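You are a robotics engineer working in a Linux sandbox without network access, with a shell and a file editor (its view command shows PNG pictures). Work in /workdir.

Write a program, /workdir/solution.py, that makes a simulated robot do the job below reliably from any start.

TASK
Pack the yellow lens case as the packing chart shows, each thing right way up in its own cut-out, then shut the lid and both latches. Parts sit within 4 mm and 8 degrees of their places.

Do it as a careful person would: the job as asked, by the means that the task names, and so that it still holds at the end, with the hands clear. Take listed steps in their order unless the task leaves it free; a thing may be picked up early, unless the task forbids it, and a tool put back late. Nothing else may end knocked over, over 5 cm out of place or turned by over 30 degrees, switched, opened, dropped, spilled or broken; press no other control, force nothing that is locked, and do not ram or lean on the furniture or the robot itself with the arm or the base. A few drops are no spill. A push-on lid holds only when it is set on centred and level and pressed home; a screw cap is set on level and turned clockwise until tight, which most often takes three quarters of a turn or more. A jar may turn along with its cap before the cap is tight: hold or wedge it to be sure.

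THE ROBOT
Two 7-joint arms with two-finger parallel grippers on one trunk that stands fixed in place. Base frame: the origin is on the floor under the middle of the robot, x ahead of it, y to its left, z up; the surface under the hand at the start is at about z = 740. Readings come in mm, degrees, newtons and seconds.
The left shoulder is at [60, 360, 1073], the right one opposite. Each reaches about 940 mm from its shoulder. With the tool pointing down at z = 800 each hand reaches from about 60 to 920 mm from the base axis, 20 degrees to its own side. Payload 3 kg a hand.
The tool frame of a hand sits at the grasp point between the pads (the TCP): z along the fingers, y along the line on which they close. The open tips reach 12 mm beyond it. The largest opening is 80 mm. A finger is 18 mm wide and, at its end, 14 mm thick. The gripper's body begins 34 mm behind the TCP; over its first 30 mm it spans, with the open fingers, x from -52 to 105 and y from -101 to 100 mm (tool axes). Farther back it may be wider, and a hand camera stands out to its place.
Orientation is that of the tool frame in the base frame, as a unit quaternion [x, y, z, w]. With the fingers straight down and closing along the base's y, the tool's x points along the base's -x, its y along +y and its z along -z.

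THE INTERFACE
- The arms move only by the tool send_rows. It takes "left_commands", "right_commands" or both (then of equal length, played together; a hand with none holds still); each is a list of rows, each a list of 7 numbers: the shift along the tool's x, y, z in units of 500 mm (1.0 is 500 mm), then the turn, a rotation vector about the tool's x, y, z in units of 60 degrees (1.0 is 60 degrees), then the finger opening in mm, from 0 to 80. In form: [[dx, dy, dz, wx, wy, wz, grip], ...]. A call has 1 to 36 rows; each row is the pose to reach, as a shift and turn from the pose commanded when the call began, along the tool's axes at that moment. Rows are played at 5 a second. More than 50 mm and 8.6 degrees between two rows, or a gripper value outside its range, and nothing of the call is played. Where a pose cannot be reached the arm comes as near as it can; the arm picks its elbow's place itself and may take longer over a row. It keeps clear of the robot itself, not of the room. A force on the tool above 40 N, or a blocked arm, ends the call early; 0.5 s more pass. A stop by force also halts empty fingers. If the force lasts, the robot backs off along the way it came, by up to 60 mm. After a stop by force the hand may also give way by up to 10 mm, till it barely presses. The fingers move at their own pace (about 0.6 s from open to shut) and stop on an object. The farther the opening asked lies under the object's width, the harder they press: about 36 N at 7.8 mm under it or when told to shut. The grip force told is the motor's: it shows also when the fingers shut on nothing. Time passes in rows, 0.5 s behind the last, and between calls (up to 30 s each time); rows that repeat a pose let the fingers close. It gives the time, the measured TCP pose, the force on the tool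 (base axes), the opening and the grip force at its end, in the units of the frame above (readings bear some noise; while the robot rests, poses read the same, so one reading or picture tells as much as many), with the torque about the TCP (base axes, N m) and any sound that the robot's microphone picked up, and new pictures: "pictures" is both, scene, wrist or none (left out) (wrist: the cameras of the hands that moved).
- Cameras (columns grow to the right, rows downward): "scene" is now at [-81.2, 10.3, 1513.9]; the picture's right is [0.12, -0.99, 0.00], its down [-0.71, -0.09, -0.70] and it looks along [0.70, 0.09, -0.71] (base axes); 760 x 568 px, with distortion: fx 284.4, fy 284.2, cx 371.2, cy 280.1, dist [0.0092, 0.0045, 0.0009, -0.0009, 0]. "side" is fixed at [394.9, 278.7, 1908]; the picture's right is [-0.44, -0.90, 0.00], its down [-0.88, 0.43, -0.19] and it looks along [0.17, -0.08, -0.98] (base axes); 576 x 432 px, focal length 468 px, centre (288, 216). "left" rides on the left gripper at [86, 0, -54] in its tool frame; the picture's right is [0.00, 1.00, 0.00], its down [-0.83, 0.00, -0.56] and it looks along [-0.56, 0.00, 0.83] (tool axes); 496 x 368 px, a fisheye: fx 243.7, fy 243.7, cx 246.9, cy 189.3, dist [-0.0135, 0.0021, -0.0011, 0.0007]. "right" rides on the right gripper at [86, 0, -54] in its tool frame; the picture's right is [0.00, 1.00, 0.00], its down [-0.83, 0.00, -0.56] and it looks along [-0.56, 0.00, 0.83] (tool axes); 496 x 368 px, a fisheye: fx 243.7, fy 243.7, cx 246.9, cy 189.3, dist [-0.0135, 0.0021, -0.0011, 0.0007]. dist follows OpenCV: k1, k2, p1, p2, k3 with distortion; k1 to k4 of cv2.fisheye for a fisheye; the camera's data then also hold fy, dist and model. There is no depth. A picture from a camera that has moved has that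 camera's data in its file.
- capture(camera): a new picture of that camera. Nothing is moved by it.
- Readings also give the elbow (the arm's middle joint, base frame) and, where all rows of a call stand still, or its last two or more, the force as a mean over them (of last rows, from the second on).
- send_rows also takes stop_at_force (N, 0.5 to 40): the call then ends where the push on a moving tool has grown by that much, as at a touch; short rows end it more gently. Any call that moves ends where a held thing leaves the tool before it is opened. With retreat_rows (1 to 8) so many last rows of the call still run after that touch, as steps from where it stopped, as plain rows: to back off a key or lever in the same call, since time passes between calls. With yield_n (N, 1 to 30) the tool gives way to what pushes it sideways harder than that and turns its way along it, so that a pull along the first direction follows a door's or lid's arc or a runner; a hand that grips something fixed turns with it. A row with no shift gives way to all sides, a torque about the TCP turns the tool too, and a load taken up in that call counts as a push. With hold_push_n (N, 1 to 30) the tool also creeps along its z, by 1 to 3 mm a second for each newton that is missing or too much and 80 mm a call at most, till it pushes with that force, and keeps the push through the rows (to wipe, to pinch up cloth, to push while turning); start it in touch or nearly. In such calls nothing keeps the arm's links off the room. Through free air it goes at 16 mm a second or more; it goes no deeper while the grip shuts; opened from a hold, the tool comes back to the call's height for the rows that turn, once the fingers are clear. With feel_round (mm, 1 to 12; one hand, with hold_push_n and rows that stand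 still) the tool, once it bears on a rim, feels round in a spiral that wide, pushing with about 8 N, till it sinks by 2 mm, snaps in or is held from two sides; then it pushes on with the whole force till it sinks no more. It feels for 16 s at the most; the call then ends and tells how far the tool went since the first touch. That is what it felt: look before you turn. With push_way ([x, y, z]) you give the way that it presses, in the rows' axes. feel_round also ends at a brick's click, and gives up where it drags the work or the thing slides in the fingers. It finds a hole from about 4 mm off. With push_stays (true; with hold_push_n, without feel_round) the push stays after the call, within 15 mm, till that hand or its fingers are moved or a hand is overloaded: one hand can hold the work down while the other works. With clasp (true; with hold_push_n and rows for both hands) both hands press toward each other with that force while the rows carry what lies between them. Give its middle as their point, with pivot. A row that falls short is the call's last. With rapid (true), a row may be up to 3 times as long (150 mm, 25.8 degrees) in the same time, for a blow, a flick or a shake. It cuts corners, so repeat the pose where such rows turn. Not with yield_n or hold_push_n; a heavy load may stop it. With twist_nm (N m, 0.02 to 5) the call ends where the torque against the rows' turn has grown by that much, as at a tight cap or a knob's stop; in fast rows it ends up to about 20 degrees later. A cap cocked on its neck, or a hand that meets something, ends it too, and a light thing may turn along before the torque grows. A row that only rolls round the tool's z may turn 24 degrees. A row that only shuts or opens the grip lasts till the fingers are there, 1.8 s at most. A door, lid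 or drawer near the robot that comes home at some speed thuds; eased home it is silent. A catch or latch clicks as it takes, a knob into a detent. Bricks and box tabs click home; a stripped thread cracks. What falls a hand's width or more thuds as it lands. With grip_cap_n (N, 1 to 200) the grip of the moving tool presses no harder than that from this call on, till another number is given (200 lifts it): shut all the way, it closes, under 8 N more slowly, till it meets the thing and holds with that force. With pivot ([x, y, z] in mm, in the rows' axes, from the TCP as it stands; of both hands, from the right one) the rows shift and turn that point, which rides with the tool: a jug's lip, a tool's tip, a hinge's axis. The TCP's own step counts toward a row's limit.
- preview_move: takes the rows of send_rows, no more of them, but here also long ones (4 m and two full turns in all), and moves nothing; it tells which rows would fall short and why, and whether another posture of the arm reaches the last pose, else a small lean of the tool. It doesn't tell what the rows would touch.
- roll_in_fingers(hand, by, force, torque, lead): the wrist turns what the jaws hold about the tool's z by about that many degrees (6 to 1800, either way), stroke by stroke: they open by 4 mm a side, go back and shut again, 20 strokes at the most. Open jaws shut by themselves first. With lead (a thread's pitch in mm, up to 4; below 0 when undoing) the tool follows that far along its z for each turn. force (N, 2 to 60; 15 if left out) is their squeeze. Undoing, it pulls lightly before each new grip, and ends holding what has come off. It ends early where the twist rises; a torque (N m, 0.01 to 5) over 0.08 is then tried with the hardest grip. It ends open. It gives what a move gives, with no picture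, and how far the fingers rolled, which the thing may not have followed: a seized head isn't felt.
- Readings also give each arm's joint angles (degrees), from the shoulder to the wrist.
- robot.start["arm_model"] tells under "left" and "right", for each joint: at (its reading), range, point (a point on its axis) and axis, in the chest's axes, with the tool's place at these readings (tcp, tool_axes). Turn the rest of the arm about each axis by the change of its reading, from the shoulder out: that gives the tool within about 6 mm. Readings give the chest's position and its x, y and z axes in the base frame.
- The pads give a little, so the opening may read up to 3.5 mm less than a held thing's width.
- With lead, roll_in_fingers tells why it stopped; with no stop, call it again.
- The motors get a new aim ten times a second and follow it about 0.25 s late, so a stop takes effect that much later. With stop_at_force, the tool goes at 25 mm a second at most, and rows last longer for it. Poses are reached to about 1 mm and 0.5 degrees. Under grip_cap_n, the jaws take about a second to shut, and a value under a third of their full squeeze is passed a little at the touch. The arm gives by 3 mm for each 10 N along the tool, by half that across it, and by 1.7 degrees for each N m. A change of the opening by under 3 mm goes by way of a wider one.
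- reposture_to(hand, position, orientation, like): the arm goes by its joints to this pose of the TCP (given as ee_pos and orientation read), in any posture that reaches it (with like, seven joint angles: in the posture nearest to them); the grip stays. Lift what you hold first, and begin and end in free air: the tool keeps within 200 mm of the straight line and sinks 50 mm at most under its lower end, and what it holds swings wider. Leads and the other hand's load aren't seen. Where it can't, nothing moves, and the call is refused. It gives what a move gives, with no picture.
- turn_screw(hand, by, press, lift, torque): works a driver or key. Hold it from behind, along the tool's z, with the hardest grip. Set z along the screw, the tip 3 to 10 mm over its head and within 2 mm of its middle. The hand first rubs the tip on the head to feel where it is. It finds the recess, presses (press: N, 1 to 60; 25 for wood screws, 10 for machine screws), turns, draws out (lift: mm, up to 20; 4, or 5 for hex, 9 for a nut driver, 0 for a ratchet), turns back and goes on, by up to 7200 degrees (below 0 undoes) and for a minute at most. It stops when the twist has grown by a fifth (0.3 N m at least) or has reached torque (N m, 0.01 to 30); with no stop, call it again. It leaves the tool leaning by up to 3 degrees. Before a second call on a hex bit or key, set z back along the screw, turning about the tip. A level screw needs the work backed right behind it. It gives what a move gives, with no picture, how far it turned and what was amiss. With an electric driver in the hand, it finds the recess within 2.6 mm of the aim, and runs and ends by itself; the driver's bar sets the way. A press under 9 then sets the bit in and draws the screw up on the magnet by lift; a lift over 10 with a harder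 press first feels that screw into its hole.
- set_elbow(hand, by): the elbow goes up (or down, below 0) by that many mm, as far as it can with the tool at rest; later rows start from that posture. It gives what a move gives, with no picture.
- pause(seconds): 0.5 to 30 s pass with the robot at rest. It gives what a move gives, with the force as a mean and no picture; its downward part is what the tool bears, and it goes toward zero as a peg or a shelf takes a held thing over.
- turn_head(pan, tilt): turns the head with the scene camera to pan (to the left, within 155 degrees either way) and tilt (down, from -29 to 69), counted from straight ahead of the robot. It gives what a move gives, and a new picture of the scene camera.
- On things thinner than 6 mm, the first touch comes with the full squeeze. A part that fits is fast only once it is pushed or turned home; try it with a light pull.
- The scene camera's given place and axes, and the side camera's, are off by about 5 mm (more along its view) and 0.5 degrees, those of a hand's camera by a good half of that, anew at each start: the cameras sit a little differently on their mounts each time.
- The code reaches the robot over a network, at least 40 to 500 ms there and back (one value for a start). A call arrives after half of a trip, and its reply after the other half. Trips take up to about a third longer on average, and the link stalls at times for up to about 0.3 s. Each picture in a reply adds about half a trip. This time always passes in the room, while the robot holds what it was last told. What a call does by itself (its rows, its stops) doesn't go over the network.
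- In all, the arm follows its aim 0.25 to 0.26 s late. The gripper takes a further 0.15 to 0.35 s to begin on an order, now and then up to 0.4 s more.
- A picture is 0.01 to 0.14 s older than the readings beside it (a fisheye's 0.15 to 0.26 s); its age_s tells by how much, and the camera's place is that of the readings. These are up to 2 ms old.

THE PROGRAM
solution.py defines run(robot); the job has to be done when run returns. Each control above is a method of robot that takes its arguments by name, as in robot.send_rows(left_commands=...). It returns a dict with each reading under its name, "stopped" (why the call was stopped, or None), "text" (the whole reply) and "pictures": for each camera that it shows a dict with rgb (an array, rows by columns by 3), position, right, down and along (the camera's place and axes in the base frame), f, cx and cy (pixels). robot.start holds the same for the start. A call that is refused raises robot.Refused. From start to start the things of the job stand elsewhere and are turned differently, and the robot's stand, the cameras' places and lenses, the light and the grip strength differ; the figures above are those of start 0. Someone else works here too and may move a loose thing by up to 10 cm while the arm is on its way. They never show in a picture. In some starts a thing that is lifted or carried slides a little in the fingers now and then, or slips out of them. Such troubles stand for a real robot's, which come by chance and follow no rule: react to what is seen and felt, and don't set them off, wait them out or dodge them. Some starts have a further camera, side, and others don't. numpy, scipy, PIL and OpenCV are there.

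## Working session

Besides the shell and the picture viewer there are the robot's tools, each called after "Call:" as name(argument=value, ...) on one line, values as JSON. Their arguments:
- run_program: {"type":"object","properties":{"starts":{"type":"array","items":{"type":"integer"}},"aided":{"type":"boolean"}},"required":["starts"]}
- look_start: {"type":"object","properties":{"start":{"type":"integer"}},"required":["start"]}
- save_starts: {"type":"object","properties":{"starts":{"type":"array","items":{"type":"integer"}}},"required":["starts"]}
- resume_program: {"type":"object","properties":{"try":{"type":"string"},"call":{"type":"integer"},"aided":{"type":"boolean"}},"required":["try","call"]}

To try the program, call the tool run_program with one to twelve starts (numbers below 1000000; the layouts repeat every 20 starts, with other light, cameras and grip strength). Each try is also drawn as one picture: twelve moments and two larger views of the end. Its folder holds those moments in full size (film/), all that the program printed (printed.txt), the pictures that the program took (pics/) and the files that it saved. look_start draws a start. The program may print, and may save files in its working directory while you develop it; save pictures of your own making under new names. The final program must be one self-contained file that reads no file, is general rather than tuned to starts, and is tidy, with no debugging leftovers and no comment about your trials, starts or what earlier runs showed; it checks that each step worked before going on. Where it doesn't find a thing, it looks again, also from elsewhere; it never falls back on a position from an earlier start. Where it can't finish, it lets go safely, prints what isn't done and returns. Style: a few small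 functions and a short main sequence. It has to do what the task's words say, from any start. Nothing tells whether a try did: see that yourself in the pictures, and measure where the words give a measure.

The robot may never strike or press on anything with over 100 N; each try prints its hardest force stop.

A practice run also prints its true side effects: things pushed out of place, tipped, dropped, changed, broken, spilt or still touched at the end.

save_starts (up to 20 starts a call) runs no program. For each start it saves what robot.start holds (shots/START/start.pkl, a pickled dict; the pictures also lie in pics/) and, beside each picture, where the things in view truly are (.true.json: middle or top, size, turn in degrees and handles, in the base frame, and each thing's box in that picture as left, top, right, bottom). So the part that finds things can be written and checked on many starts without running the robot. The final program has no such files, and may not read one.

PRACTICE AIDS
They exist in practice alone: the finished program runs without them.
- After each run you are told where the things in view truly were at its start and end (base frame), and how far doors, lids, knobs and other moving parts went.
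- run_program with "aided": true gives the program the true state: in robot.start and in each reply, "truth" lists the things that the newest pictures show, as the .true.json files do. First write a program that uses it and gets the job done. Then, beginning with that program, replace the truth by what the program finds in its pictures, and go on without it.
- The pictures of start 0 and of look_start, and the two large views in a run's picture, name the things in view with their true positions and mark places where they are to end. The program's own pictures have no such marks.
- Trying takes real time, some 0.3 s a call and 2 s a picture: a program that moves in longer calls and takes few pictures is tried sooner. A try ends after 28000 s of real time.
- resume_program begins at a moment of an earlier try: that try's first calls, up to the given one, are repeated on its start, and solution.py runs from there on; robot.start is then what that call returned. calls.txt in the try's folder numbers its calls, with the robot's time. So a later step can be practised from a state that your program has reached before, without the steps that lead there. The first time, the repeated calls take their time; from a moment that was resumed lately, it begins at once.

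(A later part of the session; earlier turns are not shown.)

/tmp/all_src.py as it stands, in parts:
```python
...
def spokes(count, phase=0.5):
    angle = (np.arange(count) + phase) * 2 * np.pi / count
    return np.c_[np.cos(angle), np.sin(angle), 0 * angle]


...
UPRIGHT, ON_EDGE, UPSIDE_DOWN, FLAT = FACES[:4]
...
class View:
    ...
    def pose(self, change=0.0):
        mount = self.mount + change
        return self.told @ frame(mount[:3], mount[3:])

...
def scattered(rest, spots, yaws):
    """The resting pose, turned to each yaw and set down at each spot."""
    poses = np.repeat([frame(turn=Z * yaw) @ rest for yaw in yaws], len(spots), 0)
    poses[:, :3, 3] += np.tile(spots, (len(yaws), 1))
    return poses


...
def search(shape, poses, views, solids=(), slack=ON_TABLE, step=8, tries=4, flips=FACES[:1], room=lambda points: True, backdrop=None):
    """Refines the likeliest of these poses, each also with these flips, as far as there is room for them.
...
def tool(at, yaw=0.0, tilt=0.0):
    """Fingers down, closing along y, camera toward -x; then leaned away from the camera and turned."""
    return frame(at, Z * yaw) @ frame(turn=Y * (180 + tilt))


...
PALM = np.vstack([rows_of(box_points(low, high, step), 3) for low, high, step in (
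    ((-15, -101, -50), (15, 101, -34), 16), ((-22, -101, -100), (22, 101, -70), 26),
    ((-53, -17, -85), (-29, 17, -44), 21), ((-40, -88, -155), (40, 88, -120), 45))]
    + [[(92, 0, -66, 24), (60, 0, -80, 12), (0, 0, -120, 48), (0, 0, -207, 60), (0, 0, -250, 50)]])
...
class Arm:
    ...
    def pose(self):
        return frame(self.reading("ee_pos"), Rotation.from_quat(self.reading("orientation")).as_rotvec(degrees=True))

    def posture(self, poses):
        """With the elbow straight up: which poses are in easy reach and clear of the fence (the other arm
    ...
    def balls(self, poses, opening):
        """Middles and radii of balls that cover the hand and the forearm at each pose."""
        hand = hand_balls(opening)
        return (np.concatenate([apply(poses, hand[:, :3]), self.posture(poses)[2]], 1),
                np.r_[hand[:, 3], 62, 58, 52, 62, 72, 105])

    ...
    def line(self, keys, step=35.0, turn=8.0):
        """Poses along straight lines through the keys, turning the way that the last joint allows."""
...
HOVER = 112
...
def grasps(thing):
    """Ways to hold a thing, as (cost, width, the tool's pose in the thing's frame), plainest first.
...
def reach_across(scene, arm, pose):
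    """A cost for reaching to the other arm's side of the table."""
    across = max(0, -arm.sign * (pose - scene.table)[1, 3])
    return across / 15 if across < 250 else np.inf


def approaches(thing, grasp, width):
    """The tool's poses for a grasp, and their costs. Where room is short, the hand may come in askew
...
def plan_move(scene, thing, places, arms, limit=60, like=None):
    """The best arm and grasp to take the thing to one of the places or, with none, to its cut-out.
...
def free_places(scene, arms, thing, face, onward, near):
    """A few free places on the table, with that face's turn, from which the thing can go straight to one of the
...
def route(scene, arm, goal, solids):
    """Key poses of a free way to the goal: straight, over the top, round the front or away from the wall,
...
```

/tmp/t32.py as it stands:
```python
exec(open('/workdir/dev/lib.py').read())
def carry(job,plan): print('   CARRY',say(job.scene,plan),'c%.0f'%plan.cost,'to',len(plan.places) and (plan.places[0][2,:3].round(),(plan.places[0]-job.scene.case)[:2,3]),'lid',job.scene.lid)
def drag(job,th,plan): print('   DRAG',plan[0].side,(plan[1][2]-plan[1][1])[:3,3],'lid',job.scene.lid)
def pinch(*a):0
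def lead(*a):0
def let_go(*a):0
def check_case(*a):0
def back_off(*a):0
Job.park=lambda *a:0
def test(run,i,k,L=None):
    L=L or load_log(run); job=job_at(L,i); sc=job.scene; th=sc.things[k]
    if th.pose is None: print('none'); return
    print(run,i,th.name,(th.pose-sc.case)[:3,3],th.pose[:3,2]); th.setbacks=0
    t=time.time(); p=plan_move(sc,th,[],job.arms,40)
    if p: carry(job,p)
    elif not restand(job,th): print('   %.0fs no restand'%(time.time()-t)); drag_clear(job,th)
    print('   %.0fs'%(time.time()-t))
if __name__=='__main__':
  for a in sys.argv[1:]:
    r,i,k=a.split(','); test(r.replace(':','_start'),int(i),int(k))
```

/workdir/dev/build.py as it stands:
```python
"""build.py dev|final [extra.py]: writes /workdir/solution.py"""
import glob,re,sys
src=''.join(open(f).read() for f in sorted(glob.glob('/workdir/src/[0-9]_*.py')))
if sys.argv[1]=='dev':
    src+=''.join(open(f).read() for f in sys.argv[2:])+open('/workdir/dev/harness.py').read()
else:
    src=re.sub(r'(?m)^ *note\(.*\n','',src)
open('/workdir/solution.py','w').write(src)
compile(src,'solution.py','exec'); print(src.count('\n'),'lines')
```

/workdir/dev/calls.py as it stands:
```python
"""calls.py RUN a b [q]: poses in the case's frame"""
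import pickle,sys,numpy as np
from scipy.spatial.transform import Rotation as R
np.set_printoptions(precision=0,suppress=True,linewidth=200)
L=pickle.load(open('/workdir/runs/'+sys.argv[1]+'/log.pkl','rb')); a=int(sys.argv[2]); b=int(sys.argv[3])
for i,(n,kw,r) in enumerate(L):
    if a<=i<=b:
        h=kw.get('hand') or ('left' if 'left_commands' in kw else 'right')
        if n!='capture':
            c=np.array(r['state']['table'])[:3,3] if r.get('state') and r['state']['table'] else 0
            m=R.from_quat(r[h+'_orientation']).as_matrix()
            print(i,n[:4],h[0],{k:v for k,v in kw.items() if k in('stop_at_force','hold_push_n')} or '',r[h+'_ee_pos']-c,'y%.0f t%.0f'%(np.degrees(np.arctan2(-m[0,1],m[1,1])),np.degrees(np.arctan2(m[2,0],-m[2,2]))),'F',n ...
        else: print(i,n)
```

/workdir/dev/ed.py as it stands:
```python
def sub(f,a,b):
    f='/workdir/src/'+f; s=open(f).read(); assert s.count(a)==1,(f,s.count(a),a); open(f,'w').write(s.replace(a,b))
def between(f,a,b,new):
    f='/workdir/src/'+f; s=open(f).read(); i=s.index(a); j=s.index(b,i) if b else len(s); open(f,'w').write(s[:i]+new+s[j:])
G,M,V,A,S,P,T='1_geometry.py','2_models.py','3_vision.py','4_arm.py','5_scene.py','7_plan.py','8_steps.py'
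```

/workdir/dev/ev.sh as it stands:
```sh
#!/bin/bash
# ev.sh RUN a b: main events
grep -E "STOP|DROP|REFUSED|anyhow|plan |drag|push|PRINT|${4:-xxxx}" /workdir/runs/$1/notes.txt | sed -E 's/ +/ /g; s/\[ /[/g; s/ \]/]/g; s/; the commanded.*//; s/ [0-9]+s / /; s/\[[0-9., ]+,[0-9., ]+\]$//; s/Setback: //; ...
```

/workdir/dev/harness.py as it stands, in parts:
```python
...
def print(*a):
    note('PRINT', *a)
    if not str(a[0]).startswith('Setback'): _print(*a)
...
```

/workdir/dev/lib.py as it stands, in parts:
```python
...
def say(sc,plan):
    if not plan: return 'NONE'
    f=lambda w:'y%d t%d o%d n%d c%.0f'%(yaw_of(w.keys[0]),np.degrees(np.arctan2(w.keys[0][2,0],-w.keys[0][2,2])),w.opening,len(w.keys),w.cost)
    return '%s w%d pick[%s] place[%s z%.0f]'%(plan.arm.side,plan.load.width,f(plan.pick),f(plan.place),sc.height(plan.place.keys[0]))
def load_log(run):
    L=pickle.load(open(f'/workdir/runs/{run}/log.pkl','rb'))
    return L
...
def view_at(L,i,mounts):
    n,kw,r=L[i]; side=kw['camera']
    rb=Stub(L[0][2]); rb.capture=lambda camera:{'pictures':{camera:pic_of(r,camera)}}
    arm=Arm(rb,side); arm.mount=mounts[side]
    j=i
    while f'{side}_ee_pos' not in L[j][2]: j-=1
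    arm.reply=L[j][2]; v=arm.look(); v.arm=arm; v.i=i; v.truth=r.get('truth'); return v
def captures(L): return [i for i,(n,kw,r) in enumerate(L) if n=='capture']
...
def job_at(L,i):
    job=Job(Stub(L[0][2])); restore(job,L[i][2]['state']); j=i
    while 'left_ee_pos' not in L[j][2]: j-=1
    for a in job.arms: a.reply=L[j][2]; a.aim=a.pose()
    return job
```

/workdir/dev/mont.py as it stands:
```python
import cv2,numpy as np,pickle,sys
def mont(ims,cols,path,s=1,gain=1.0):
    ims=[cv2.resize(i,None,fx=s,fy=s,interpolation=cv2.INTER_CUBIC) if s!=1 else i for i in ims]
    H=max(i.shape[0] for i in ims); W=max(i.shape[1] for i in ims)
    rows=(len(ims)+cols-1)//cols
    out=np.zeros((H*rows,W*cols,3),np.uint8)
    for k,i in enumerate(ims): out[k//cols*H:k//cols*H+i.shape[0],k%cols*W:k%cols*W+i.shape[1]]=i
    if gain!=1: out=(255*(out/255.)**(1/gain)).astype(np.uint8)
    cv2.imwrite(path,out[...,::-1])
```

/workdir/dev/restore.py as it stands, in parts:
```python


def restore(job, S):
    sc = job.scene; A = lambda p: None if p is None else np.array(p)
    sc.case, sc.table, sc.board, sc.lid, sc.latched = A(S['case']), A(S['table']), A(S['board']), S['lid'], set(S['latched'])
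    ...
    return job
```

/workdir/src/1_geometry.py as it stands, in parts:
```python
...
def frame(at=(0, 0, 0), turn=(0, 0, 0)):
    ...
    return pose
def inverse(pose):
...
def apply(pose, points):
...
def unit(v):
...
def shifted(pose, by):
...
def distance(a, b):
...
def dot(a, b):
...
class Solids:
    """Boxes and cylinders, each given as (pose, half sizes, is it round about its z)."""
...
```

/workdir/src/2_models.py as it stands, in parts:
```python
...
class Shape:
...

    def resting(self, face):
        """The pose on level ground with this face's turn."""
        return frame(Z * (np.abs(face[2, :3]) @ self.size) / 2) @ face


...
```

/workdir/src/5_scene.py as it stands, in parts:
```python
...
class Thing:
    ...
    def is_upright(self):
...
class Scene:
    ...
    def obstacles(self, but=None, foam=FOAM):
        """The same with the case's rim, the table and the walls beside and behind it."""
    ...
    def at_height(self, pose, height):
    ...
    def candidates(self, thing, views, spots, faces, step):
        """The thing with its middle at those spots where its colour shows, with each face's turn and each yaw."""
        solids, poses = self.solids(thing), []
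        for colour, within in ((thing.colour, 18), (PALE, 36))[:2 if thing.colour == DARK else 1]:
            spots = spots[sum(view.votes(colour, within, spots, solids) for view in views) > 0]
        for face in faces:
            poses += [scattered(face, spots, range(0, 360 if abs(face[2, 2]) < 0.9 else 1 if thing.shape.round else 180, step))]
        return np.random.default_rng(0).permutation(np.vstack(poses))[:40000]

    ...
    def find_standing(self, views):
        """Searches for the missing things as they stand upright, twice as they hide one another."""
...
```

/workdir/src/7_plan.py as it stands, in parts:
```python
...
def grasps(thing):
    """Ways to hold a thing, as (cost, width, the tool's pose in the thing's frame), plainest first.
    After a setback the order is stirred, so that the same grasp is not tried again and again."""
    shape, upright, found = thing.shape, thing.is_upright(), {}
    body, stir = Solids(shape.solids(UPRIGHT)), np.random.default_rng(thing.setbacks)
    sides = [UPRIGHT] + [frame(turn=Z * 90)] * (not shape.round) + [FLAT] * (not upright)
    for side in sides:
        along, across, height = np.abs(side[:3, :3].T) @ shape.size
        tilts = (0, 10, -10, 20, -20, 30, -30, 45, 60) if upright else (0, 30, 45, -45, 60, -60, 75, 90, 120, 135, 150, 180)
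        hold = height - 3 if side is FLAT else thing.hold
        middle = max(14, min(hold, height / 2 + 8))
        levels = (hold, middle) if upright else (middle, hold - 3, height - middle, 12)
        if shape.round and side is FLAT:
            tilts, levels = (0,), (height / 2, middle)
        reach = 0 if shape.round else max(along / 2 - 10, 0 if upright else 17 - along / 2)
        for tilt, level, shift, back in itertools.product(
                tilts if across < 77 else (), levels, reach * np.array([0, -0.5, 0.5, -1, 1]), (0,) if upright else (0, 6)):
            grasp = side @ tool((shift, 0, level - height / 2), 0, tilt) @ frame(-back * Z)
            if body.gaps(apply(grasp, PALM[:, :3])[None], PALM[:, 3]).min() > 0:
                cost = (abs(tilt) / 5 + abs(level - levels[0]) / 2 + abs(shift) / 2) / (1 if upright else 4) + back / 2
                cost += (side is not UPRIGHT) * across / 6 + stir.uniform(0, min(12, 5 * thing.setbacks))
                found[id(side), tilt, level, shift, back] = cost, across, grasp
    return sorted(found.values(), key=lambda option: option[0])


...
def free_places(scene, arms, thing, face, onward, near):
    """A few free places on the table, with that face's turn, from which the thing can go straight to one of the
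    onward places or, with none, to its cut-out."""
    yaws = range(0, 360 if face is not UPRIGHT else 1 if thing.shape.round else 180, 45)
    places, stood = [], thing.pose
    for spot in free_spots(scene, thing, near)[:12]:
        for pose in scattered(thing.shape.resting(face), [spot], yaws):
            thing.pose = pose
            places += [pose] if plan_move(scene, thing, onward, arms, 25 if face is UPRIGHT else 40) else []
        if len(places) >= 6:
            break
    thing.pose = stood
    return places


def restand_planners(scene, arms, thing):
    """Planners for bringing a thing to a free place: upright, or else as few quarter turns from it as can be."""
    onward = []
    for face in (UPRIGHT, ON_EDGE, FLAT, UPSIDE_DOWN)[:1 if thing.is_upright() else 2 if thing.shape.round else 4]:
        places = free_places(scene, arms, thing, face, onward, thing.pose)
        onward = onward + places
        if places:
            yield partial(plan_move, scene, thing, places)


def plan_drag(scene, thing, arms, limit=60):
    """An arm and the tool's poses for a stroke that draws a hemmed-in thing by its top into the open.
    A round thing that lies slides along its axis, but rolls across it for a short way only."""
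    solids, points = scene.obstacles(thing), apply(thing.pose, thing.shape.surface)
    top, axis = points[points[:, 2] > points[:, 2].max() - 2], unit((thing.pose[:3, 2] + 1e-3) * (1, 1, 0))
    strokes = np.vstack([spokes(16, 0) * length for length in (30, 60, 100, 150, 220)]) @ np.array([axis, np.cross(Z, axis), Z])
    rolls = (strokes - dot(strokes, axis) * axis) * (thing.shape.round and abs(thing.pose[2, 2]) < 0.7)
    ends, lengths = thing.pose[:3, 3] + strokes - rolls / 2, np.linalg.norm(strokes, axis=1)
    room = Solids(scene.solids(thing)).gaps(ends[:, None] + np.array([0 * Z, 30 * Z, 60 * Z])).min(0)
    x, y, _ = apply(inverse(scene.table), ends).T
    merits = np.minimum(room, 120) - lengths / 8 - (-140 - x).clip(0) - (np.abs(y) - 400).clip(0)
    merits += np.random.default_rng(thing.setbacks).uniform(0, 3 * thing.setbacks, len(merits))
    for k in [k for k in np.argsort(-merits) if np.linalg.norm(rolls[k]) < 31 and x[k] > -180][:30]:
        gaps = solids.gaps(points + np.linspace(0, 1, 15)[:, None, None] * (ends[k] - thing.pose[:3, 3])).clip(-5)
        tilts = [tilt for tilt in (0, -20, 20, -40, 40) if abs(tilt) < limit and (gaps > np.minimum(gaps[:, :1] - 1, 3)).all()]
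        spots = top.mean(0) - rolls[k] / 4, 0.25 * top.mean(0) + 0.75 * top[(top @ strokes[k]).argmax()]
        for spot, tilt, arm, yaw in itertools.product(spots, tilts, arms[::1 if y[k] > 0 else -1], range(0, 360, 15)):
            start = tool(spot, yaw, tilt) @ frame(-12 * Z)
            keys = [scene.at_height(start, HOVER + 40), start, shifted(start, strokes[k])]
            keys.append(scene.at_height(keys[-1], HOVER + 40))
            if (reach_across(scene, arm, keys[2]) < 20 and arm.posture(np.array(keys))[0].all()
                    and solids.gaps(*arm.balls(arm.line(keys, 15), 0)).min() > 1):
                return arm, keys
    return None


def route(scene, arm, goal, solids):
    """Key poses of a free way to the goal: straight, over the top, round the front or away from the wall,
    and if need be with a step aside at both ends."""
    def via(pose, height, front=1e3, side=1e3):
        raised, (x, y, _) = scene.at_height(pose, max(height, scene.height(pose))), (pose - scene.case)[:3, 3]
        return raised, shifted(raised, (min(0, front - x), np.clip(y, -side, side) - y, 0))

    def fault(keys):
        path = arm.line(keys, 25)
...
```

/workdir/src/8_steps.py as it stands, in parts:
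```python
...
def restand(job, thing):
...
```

```bash
cd /workdir; cat > /tmp/t53.py <<'E'
exec(open('/workdir/dev/lib.py').read())
L=load_log('019_start85'); job=job_at(L,1031); sc=job.scene; th=sc.things[1]
print(sc.case[:3,3],(sc.board-sc.case)[:3,3],(th.pose-sc.case)[:3,3],th.pose[:3,2],th.setbacks)
for sb in (th.setbacks,0):
  th.setbacks=sb; onward=[]
  for face in (UPRIGHT,ON_EDGE,UPSIDE_DOWN):
    t=time.time(); places=free_places(sc,job.arms,th,face,onward,th.pose); onward=onward+places
    print(face[2,:3],len(places),[(p-sc.case)[:2,3].round().tolist()+[round(np.degrees(np.arctan2(p[1,2],p[0,2])))] for p in places],'%.0fs'%(time.time()-t))
    t=time.time(); p=plan_move(sc,th,places,job.arms) if places else None; print('  ',say(sc,p),p and p.cost,'%.0fs'%(time.time()-t))
print([(round(c),w,np.round(inverse(g)[:3,3]).tolist(),round(np.degrees(np.arctan2(g[0,2],-g[2,2])))) for c,w,g in grasps(th)])
E
python3 /tmp/t53.py
```

```text
[564.04  98.56 740.02] [275.61 366.42 127.5 ] [ 30.18 247.54  25.  ] [ 0.  0. -1.] 9
[0. 0. 1.] 6 [[16.0, 279.0, 0], [-24.0, 279.0, 0], [56.0, 280.0, 0], [-64.0, 279.0, 0], [-104.0, 278.0, 0], [15.0, 319.0, 0]] 1s
   NONE None 1s
[-1.  0.  0.] 8 [[16.0, 279.0, 0], [16.0, 279.0, 45], [16.0, 279.0, 90], [16.0, 279.0, 135], [16.0, 279.0, 180], [16.0, 279.0, -135], [16.0, 279.0, -90], [16.0, 279.0, -45]] 3s
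   NONE None 1s
[-0.  0. -1.] 0 [] 52s
   NONE None 0s
[0. 0. 1.] 6 [[16.0, 279.0, 0], [-24.0, 279.0, 0], [56.0, 280.0, 0], [-64.0, 279.0, 0], [-104.0, 278.0, 0], [15.0, 319.0, 0]] 1s
   NONE None 1s
[-1.  0.  0.] 8 [[16.0, 279.0, 0], [16.0, 279.0, 45], [16.0, 279.0, 90], [16.0, 279.0, 135], [16.0, 279.0, 180], [16.0, 279.0, -135], [16.0, 279.0, -90], [16.0, 279.0, -45]] 5s
   NONE None 1s
[-0.  0. -1.] 0 [] 66s
   NONE None 0s
[(0, np.float64(45.0), [0.0, 0.0, 8.0], 0), (1, np.float64(45.0), [0.0, 0.0, 18.0], 0), (2, np.float64(45.0), [-4.0, 0.0, 7.0], -30), (2, np.float64(45.0), [-6.0, 0.0, 6.0], -45), (2, np.float64(45.0), [6.0, 0.0, 6.0], 45), (3, np.float64(45.0), [-9.0, 0.0, 16.0], -30), (3, np.float64(45.0), [0.0, 0.0, 14.0], 0), (3, np.float64(45.0), [-7.0, 0.0, 4.0], -60), (3, np.float64(45.0), [7.0, 0.0, 4.0], 60), (4, np.float64(45.0), [-13.0, 0.0, 13.0], -45), (4, np.float64(45.0), [13.0, 0.0, 13.0], 45), (4, np.float64(45.0), [-8.0, 0.0, 2.0], -75), (4, np.float64(45.0), [0.0, 0.0, 24.0], 0), (4, np.float64(45.0), [-16.0, 0.0, 9.0], -60), (4, np.float64(45.0), [16.0, 0.0, 9.0], 60), (4, np.float64(45.0), [-4.0, 0.0, 13.0], -30), (4, np.float64(45.0), [-8.0, 0.0, 0.0], -90), (5, np.float64(45.0), [-0.0, 0.0, -2.0], 0), (5, np.float64(45.0), [-17.0, 0.0, 5.0], -75), (5, np.float64(45.0), [-6.0, 0.0, 12.0], -45), (5, np.float64(45.0), [6.0, 0.0, 12.0], 45), (6, np.float64(45.0), [-9.0, 0.0, 22.0], -30), (6, np.float64(45.0), [8.0, 0.0, -2.0], -75), (6, np.float64(45.0), [-18.0, 0.0, 0.0], -90), (6, np.float64(45.0), [-7.0, 0.0, 10.0], -60), (6, np.float64(45.0), [7.0, 0.0, 10.0], 60), (6, np.float64(45.0), [13.0, 0.0, -3.0], -75), (6, np.float64(45.0), [-13.0, 0.0, 19.0], -45), (6, np.float64(45.0), [13.0, 0.0, 19.0], 45), (6, np.float64(45.0), [8.0, 0.0, -0.0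], -90), (7, np.float64(45.0), [-8.0, 0.0, 8.0], -75), (7, np.float64(45.0), [13.0, 0.0, -0.0], -90), (7, np.float64(45.0), [6.0, 0.0, 0.0], -45), (7, np.float64(45.0), [-6.0, 0.0, 0.0], 45), (7, np.float64(45.0), [-16.0, 0.0, 15.0], -60), (7, np.float64(45.0), [16.0, 0.0, 15.0], 60), (8, np.float64(45.0), [-8.0, 0.0, 6.0], -90), (8, np.float64(45.0), [7.0, 0.0, 2.0], -60), (8, np.float64(45.0), [-7.0, 0.0, 2.0], 60), (8, np.float64(45.0), [-17.0, 0.0, 11.0], -75), (8, np.float64(45.0), [7.0, 0.0, 4.0], -120), (8, np.float64(50.0), [-0.0, 0.0, 0.0], 63), (9, np.float64(45.0), [11.0, 0.0, -1.0], -60), (9, np.float64(45.0), [-11.0, 0.0, -0.0], 60), (9, np.float64(45.0), [11.0, 0.0, 7.0], -120), (9, np.float64(45.0), [8.0, 0.0, 4.0], -75), (9, np.float64(45.0), [-18.0, 0.0, 6.0], -90), (9, np.float64(45.0), [6.0, 0.0, 6.0], -135), (9, np.float64(45.0), [-7.0, 0.0, 2.0], -120), (9, np.float64(50.0), [0.0, 0.0, 8.0], 63), (9, np.float64(45.0), [13.0, 0.0, 3.0], -75), (9, np.float64(45.0), [9.0, 0.0, 9.0], -135), (10, np.float64(45.0), [8.0, 0.0, 6.0], -90), (10, np.float64(45.0), [4.0, 0.0, 7.0], -150), (10, np.float64(45.0), [-6.0, 0.0, 0.0], -135), (10, np.float64(45.0), [13.0, 0.0, 6.0], -90), (10, np.float64(45.0), [7.0, 0.0, 11.0], -150), (10, np.float64(45.0), [-16.0, 0.0, -3.0], -120), (11, np.float64(45.0), [7.0, 0.0, 10.0], -120), (11, np.float64(45.0), [0.0, 0.0, 8.0], -180), (11, np.float64(50.0), [0.0, 0.0, 6.0], 63), (12, np.float64(45.0), [11.0, 0.0, 12.0], -120), (12, np.float64(45.0), [0.0, 0.0, 13.0], -180), (12, np.float64(45.0), [6.0, 0.0, 12.0], -135), (12, np.float64(45.0), [-0.0, 0.0, -2.0], -180), (12, np.float64(50.0), [0.0, 0.0, 14.0], 63), (12, np.float64(45.0), [9.0, 0.0, 15.0], -135), (12, np.float64(45.0), [4.0, 0.0, 13.0], -150), (13, np.float64(45.0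), [7.0, 0.0, 17.0], -150), (14, np.float64(45.0), [0.0, 0.0, 14.0], -180), (15, np.float64(45.0), [0.0, 0.0, 19.0], -180)]
```

```bash
cd /workdir; python3 dev/calls.py 019_start85 924 932 | cut -c1-260; python3 dev/calls.py 019_start85 768 775 | cut -c1-260; bash dev/ev.sh 019_start93 560 720 | tail -30
```

```text
924 repo l  [-73. 346. 267.] y-0 t0 F [0. 0. 0.] w80 
925 repo l  [-10. 280. 209.] y-0 t-0 F [ 1. -0. -0.] w80 
926 repo l  [ 53. 213. 152.] y-0 t0 F [ 0. -0. -0.] w80 
927 send l  [ 53. 212. 152.] y-0 t0 F [-0.  0. -0.] w0 
928 send l {'stop_at_force': 2} [ 54. 212.  62.] y-0 t0 F [-1. -0.  0.] w0 stopped in row 24 (left hand): the force
929 send l {'hold_push_n': 4} [ 53. 225.  62.] y-0 t-0 F [ 0. -0.  1.] w14 stopped in row 4 (left hand): the force 
930 send l  [ 53. 225. 142.] y0 t0 F [ 0. -1.  1.] w1 
931 repo l  [ 53. 225. 230.] y0 t-0 F [ 0. -0. -0.] w1 
932 repo l  [ 53. 273. 270.] y70 t0 F [-1. -0. -0.] w1 
768 send l {'stop_at_force': 2} [ 67. 183.  62.] y-0 t0 F [ 0.  1. -0.] w0 stopped in row 24 (left hand): the force
769 send l {'hold_push_n': 4} [ 27. 274.  54.] y0 t0 F [-0. -1.  0.] w0 
770 send l  [ 26. 275. 141.] y-0 t0 F [-0.  0. -0.] w0 
771 repo l  [ 26. 275. 270.] y70 t-0 F [-1.  0. -0.] w0 
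772 send l  [ 26. 275. 270.] y70 t-0 F [ 0.  1. -1.] w79 
773 capture
774 repo l  [ 26. 275. 270.] y0 t-0 F [-0.  0.  0.] w79 
775 capture
#564 plan flash unit c3 right w34 pick[y-8 t0 o56 n2 c1] place[y90 t0 o40 n2 c2] 0 
#599 plan wide lens c5 right w56 pick[y143 t0 o78 n2 c5] place[y29 t0 o62 n2 c0] 6 1.00
#618 PRINT the wide lens is not where it was.
#643 anyhow wide lens 0.74 [163 -112. 30.] [0. 0. 1.] 
#658 anyhow wide lens 0.74 [163. -112 30.] [-0. -0. 1.] 
#672 plan wide lens c15 right w56 pick[y131 t-9 o78 n2 c7] place[y45 t-9 o62 n2 c2] 6 1.00
#678 REFUSED reposture_to {'hand': 'right', 'position': [775.9174987671327, -63.98634250448677, 1079.7245112137198], 'or
#687 PRINT the right arm stopped: it fell short.
#693 plan wide lens c11 right w56 pick[y131 t-9 o78 n2 c4] place[y45 t-9 o62 n2 c2] 6 1.00
#709 STOP stopped (right hand): the held thing left the tool
#717 PRINT the right arm stopped: stopped (right hand): the held thing left the tool
```

```bash
cd /workdir; grep -h "REFUSED" runs/019_start*/notes.txt | sed -E 's/\{.*\}//' | cut -c1-300; python3 dev/calls.py 019_start93 673 688 | cut -c1-200; bash dev/ev.sh 019_start93 717 2000 | tail -30
```

```text
#678 1247s REFUSED reposture_to  it found no way there; nothing moved
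673 repo r  [-100. -340.  286.] y34 t-3 F [ 1.  1. -0.] w78 
674 repo r  [  -8. -261.  245.] y68 t-5 F [ 0.  0. -1.] w78 
675 repo r  [  77. -186.  204.] y100 t-8 F [-0.  1.  0.] w78 
676 repo r  [ 163. -113.  165.] y131 t-10 F [ 0.  0. -0.] w78 
677 capture
678 repo r  [ 163. -113.  253.] y131 t-10 F [1. 1. 0.] w78 
679 send r  [ 162. -113.  301.] y131 t-10 F [-0. -0. -1.] w78 
680 repo r  [  73. -189.  308.] y98 t-8 F [ 0. -1. -0.] w78 
681 repo r  [ -16. -266.  315.] y66 t-5 F [-1.  1.  0.] w78 
682 repo r  [-104. -344.  323.] y33 t-3 F [0. 0. 0.] w78 
683 repo r  [-193. -420.  330.] y-0 t0 F [ 0. -0.  1.] w78 
684 send l  [145.   0. 273.] y0 t-20 F [1. 0. 2.] w60 
685 send l  [152.  -0. 271.] y0 t-20 F [1. 2. 1.] w60 
686 send l  [152.  -0. 271.] y0 t-20 F [0. 0. 0.] w80 
687 send l  [138.  -1. 309.] y0 t-20 F [-1.  0. -1.] w80 
688 repo l  [139.  -1. 308.] y0 t-20 F [0. 0. 0.] w80 
#717 PRINT the right arm stopped: stopped (right hand): the held thing left the tool
#740 anyhow wide lens 0.84 [65 -278.2 30.] [-0. -0. 1.] 
#750 anyhow wide lens 0.87 [65 -278.2 30.] [-0. 0. 1.] 
#750 plan wide lens c5 right w56 pick[y30 t0 o78 n2 c0] place[y15 t0 o62 n2 c3] 0 
#802 anyhow lens brush 0.11 [155 337.5 48.] [-0.5 -0.8 -0.] [0.0, 0.11, 0.0, 0.0, 0.0, -0.05]
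#818 anyhow lens brush 0.05 [154 298.1 48.] [-1. -0.3 0.] [0.0, 0.05, 0.0, 0.0, 0.0, -0.05]
#837 anyhow lens brush 0.08 [151 303.4 48.] [0.3 0.9 0.] [0.0, 0.08, 0.0, 0.0, 0.0, -0.05]
#854 anyhow lens brush 0.10 [151 289.5 48.] [0. 1. -0.] [0.0, 0.1, 0.0, 0.0, 0.0, -0.05]
#854 PRINT not found: lens brush.
#885 anyhow lens brush 0.05 [136. 305 48.] [-0.5 0.9 -0.] [0.0, 0.05, 0.0, 0.0, 0.0, -0.05]
#901 anyhow lens brush 0.10 [151. 334 48.] [-0.6 -0.8 -0.] [0.0, 0.1, 0.0, 0.0, 0.0, -0.05]
#920 anyhow lens brush 0.08 [155 310.7 48.] [-0.8 -0.6 -0.] [0.0, 0.08, 0.0, 0.0, 0.0, -0.05]
#937 anyhow lens brush 0.09 [152 306.8 48.] [-0. 1. -0.] [0.0, 0.09, 0.0, 0.0, 0.0, -0.05]
#937 PRINT not found: lens brush.
#968 anyhow lens brush 0.05 [139 305.8 48.] [-0.5 0.9 -0.] [0.0, 0.05, 0.0, 0.0, 0.0, -0.05]
#984 anyhow lens brush 0.06 [152 307.3 48.] [-0.9 -0.4 -0.] [0.0, 0.06, 0.0, 0.0, 0.0, -0.05]
#1003 anyhow lens brush 0.08 [150 293.1 48.] [0.3 1. -0.] [0.0, 0.08, 0.0, 0.0, 0.0, -0.05]
#1020 anyhow lens brush 0.11 [151 258.5 48.] [-0. 1. 0.] [0.0, 0.11, 0.0, 0.0, 0.0, -0.05]
#1020 PRINT not found: lens brush.
#1051 anyhow lens brush 0.09 [152 232.1 48.] [0.2 1. 0.] [0.0, 0.09, 0.0, 0.0, 0.0, -0.05]
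#1067 anyhow lens brush 0.08 [150 328.6 48.] [-0.4 -0.9 0.] [0.0, 0.08, 0.0, 0.0, 0.0, -0.05]
#1086 anyhow lens brush 0.08 [154 274.8 48.] [-0.8 0.6 0.] [0.0, 0.08, 0.0, 0.0, 0.0, -0.05]
#1103 anyhow lens brush 0.10 [151 289.2 48.] [-0. 1. -0.] [0.0, 0.1, 0.0, 0.0, 0.0, -0.05]
#1103 PRINT not found: lens brush.
#1105 PRINT Not done: packing the lens brush; shutting the lid and the latches.
```

```bash
cd /workdir; cat > /tmp/e4.py <<'E'
exec(open('/workdir/dev/ed.py').read())
sub(P,'(middle, hold - 3, height - middle, 12)','(middle, hold - 3, height - middle, 7 if shape.round else 12)')
sub(P,'''    yaws = range(0, 360 if face is not UPRIGHT else 1 if thing.shape.round else 180, 45)
    places, stood = [], thing.pose''','''    places, stood = [], thing.pose''')
sub(P,'scattered(thing.shape.resting(face), [spot], yaws)','scattered(thing.shape.resting(face), [spot], thing.shape.yaws(face, 45))')
sub(S,'scattered(face, spots, range(0, 360 if abs(face[2, 2]) < 0.9 else 1 if thing.shape.round else 180, step))','scattered(face, spots, thing.shape.yaws(face, step))')
sub(M,'''    def resting(self, face):''','''    def yaws(self, face, step):
        """The turns about the vertical that give different poses with this face's turn."""
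        return range(0, 360 if abs(face[2, 2]) < 0.9 else 1 if self.round else 180, step)

    def resting(self, face):''')
sub(P,'''    onward = []
    for face in (UPRIGHT, ON_EDGE, FLAT, UPSIDE_DOWN)[:1 if thing.is_upright() else 2 if thing.shape.round else 4]:
''','''    onward, faces = [], [UPRIGHT, ON_EDGE, FLAT][:1 if thing.is_upright() else 2 if thing.shape.round else 3]
    for face in faces + [UPSIDE_DOWN] * int(thing.pose[2, 2] < -0.5):
''')
between(P,'def plan_drag(','def route(','''def dragged(pose, spot, stroke):
    """The shift and turn of a thing that is drawn along by a spot on its top, so that its far end trails."""
    lever = (spot - pose[:3, 3]) * (1, 1, 0)
    angle = np.arctan2(np.cross(lever, stroke)[2], lever @ stroke)
    rest = 2 * np.arctan(np.tan(angle / 2) * np.exp(-np.linalg.norm(stroke) * np.linalg.norm(lever) / 2500))
    return frame(spot + stroke, Z * np.degrees(angle - rest)) @ frame(-spot)


def drag_options(scene, thing):
    """Strokes for a thing as (merit, spot on its top, stroke, the thing's motion). The merit is in the room and the
    free grasps at the end. A round thing that lies slides along its axis, but rolls across it for a short way only."""
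    points, axis = apply(thing.pose, thing.shape.surface), unit((thing.pose[:3, 2] + 1e-3) * (1, 1, 0))
    top, solids = points[points[:, 2] > points[:, 2].max() - 2], Solids(scene.solids(thing))
    chance = np.random.default_rng(thing.setbacks)
    palms = apply(np.vstack([approaches(thing, grasp, width)[0] for _, width, grasp in grasps(thing)]), PALM[:, :3])
    palms = chance.permutation(palms[(palms[..., 2] - PALM[:, 3]).min(1) > scene.case[2, 3]])[:100]
    for way, length in itertools.product(spokes(16, 0) @ np.array([axis, np.cross(Z, axis), Z]), (30, 60, 100, 150, 220)):
        stroke = way * length
        roll = (stroke - dot(stroke, axis) * axis) * (thing.shape.round and abs(thing.pose[2, 2]) < 0.7)
        ends = [0.25 * top.mean(0) + 0.75 * top[k] for k in {(top @ way).argmax(), *[(top @ np.cross(Z, way) * s).argmax() for s in (1, -1)]}]
        for spot in [top.mean(0) - roll / 4] + ends * (not thing.shape.round) if np.linalg.norm(roll) < 31 else ():
            motion = dragged(thing.pose, spot, stroke - roll / 2)
            end = apply(motion, thing.pose[:3, 3])
            x, y, _ = apply(inverse(scene.table), end)
            room = solids.gaps(end + np.array([[0 * Z, 30 * Z, 60 * Z]])).min()
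            free = (solids.gaps(apply(motion, palms.reshape(-1, 3)).reshape(palms.shape), PALM[:, 3]).min(0) > 0).sum()
            merit = min(room, 120) / 2 + 10 * free**0.5 - length / 8 - max(-140 - x, 0) / 2 - max(abs(y) - 400, 0)
            if x > -180:
                yield merit + chance.uniform(0, 2 * thing.setbacks), spot, stroke, motion


def plan_drag(scene, thing, arms, limit=60):
    """An arm and the tool's poses for a stroke that draws a hemmed-in thing by its top into the open."""
    solids, points = scene.obstacles(thing), apply(thing.pose, thing.shape.surface)
    for _, spot, stroke, motion in sorted(drag_options(scene, thing), key=lambda option: -option[0]):
        gaps = solids.gaps(points + np.linspace(0, 1, 15)[:, None, None] * (apply(motion, points) - points)).clip(-5)
        tilts = [tilt for tilt in (0, -20, 20, -40, 40) if abs(tilt) < limit and (gaps > np.minimum(gaps[:, :1] - 1, 3)).all()]
        for tilt, arm, yaw in itertools.product(tilts, arms[::1 if (spot + stroke)[1] > scene.table[1, 3] else -1], range(0, 360, 15)):
            start = tool(spot, yaw, tilt) @ frame(-12 * Z)
            keys = [scene.at_height(start, HOVER + 40), start, shifted(start, stroke)]
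            keys.append(scene.at_height(keys[-1], HOVER + 40))
            if (reach_across(scene, arm, keys[2]) < 20 and arm.posture(np.array(keys))[0].all()
                    and solids.gaps(*arm.balls(arm.line(keys, 15), 0)).min() > 1):
                return arm, keys
    return None


''')
E
python3 /tmp/e4.py; cat > /tmp/t54.py <<'E'
exec(open('/tmp/t32.py').read().split("if __name__")[0])
def sim(run,i,k,pose=None,L=None):
    L=L or load_log(run); job=job_at(L,i); sc=job.scene; th=sc.things[k]; th.setbacks=0
    if pose is not None: th.pose=sc.case@pose; th.packed=False
    for n in range(5):
        print(th.name,(th.pose-sc.case)[:3,3],th.pose[:3,0],th.pose[:3,2])
        t=time.time(); p=plan_move(sc,th,[],job.arms,40)
        if p: carry(job,p); return
        if restand(job,th): print('   %.0fs'%(time.time()-t)); return
        print('   %.0fs no restand'%(time.time()-t)); t=time.time()
        plan=plan_drag(sc,th,job.arms)
        if not plan: print('no drag %.0fs'%(time.time()-t)); return
        keys=plan[1]; spot=(keys[1]@frame(12*Z))[:3,3]; st=(keys[2]-keys[1])[:3,3]
        print('   drag',spot-th.pose[:3,3],st,'%.0fs'%(time.time()-t)); th.pose=dragged(th.pose,spot,st)@th.pose; th.setbacks+=1
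if __name__=='__main__':
  for a in sys.argv[1:]:
    r,i,k=a.split(','); sim(r.replace(':','_start'),int(i),int(k))
E
export OMP_NUM_THREADS=1 OPENBLAS_NUM_THREADS=1; (python3 /tmp/t54.py 019:85,163,1 019:85,1031,1 > /tmp/a.txt 2>&1 &  python3 /tmp/t54.py 019:85,841,4 019:85,921,4 > /tmp/b.txt 2>&1; wait); cat /tmp/a.txt /tmp/b.txt
```

```text
fisheye lens [ 66.31 184.38  25.  ] [-1.   -0.08  0.  ] [-0.  0. -1.]
   CARRY left w45 pick[y-115 t-44 o67 n2 c8] place[y44 t44 o51 n2 c6 z27] c27 to (array([-1.,  0.,  0.]), array([ 17.26, 280.18])) lid 100
   8s
fisheye lens [ 30.18 247.54  25.  ] [-1.    0.01 -0.  ] [ 0.  0. -1.]
   CARRY left w45 pick[y-150 t-44 o67 n2 c8] place[y44 t44 o51 n2 c3 z27] c23 to (array([-1.,  0.,  0.]), array([ 15.78, 279.5 ])) lid 100
   7s
lens brush [-169.17   43.56    8.  ] [-0.17 -0.98  0.  ] [-0.98  0.17  0.  ]
   70s no restand
   drag [  1.08 -34.71   6.59] [-16.15 -25.28   0.  ] 23s
lens brush [-178.49   17.81    8.  ] [-0.36 -0.93  0.  ] [-0.93  0.36  0.  ]
   68s no restand
   drag [1.46 2.61 7.43] [   4.27 -219.96    0.  ] 5s
lens brush [-174.59 -201.9     8.  ] [-0.5  -0.87  0.  ] [-0.87  0.5   0.  ]
   CARRY right w22 pick[y60 t0 o44 n2 c18] place[y-45 t90 o28 n2 c4 z67] c34 to (array([-1.,  0.,  0.]), array([ -98.75, -281.65])) lid 100
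   55s
lens brush [-146.08   -5.55    8.  ] [-0.17 -0.98  0.  ] [-0.98  0.17 -0.  ]
   71s no restand
   drag [-12.68 -32.28   6.59] [-50.56  32.3    0.  ] 14s
lens brush [-177.44    8.13    8.  ] [-0.82 -0.57  0.  ] [-0.57  0.82 -0.  ]
   CARRY left w22 pick[y14 t0 o44 n2 c30] place[y45 t90 o28 n2 c2 z86] c43 to (array([-1.,  0.,  0.]), array([-104.21,  278.33])) lid 100
   55s
```

```bash
cd /workdir; python3 - <<'E'
exec(open('/workdir/dev/ed.py').read())
sub(P,'key=lambda option: -option[0]):','key=lambda option: -option[0])[:120]:')
E
cat > /tmp/t55.py <<'E'
exec(open('/workdir/dev/lib.py').read())
import re
note=lambda *a:None
for s in sys.argv[1:]:
    run='019_start'+s; L=load_log(run)
    i=int(re.search(r'#(\d+) \d+s plan',open(f'/workdir/runs/{run}/notes.txt').read()).group(1))
    job=job_at(L,i); sc=job.scene; m={x.side:x.mount for x in job.arms}
    old=[t.pose for t in sc.things]
    for t in sc.things: t.pose=None
    vs=[view_at(L,j,m) for j in captures(L) if j<=i]; t0=time.time()
    sc.find_standing(vs)
    print(s,len(vs),'%.0fs'%(time.time()-t0),[None if t.pose is None else round(min(distance(t.pose,o) for o in old if o is not None),1) for t in sc.things],flush=True)
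E
export OMP_NUM_THREADS=1 OPENBLAS_NUM_THREADS=1; (python3 /tmp/t55.py 83 84 85 86 87 88 > /tmp/a.txt 2>&1 &  python3 /tmp/t55.py 89 90 91 92 93 94 > /tmp/b.txt 2>&1; wait); cat /tmp/a.txt /tmp/b.txt | sed 's/np.float64//g'
```

```text
Traceback (most recent call last):
  File "/tmp/t55.py", line 12, in <module>
    print(s,len(vs),'%.0fs'%(time.time()-t0),[None if t.pose is None else round(min(distance(t.pose,o) for o in old if o is not None),1) for t in sc.things],flush=True)
                                                                                ~~~^^^^^^^^^^^^^^^^^^^^^^^^^^^^^^^^^^^^^^^^^^^^^^^^^^
ValueError: min() iterable argument is empty
Traceback (most recent call last):
  File "/tmp/t55.py", line 12, in <module>
    print(s,len(vs),'%.0fs'%(time.time()-t0),[None if t.pose is None else round(min(distance(t.pose,o) for o in old if o is not None),1) for t in sc.things],flush=True)
                                                                                ~~~^^^^^^^^^^^^^^^^^^^^^^^^^^^^^^^^^^^^^^^^^^^^^^^^^^
ValueError: min() iterable argument is empty
```

```bash
cd /workdir; sed -i 's/job=job_at(L,i);/job=job_at(L,i+1);/' /tmp/t55.py; export OMP_NUM_THREADS=1 OPENBLAS_NUM_THREADS=1; (python3 /tmp/t55.py 83 84 85 86 87 88 > /tmp/a.txt 2>&1 &  python3 /tmp/t55.py 89 90 91 92 93 94 > /tmp/b.txt 2>&1; wait); cat /tmp/a.txt /tmp/b.txt | sed 's/np.float64//g'
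```

```text
83 10 34s [(0.0), (0.0), (0.0), (0.0), (0.0), (0.0), (0.0), (0.0), (0.0), (0.0)]
84 10 30s [(0.0), (0.0), (0.0), (0.0), (0.0), (0.0), (0.0), (0.0), (0.0), (0.0)]
85 10 31s [(0.0), (0.0), (0.0), (0.0), (0.0), (0.0), (0.0), (0.0), (0.0), (0.0)]
86 10 31s [(0.0), (0.0), (0.0), (0.0), (0.0), (0.2), (0.0), (0.0), (0.0), (0.0)]
87 10 29s [(0.0), (0.0), (0.0), (0.0), (0.0), (0.0), (0.0), (0.0), (0.0), (0.0)]
88 10 31s [(0.0), (0.0), (0.0), (0.0), (0.0), (0.0), (0.0), (0.0), (0.0), (0.0)]
89 10 32s [(0.0), (0.0), (0.0), (0.0), (0.0), (0.0), (0.0), (0.0), (0.0), (1.2)]
90 10 30s [(0.0), (0.0), (0.0), (0.0), (0.0), (0.0), (0.0), (0.0), (0.0), (0.0)]
91 10 30s [(0.0), (0.0), (0.0), (0.0), (0.0), (0.0), (0.0), (0.0), (0.0), (0.0)]
92 10 31s [(0.0), (0.0), (0.0), (0.0), (0.0), (0.0), (0.0), (0.0), (0.0), (0.0)]
93 10 29s [(0.0), (0.0), (0.0), (0.0), (0.0), (0.0), (0.0), (0.0), (0.0), (0.0)]
94 10 32s [(0.0), (0.0), (0.0), (0.0), (0.0), (0.0), (0.0), (0.0), (0.0), (0.0)]
```

```bash
cd /workdir; python3 dev/build.py dev; grep -c "truth" solution.py; cp -r src /tmp/src_020
```

```text
1824 lines
0
```

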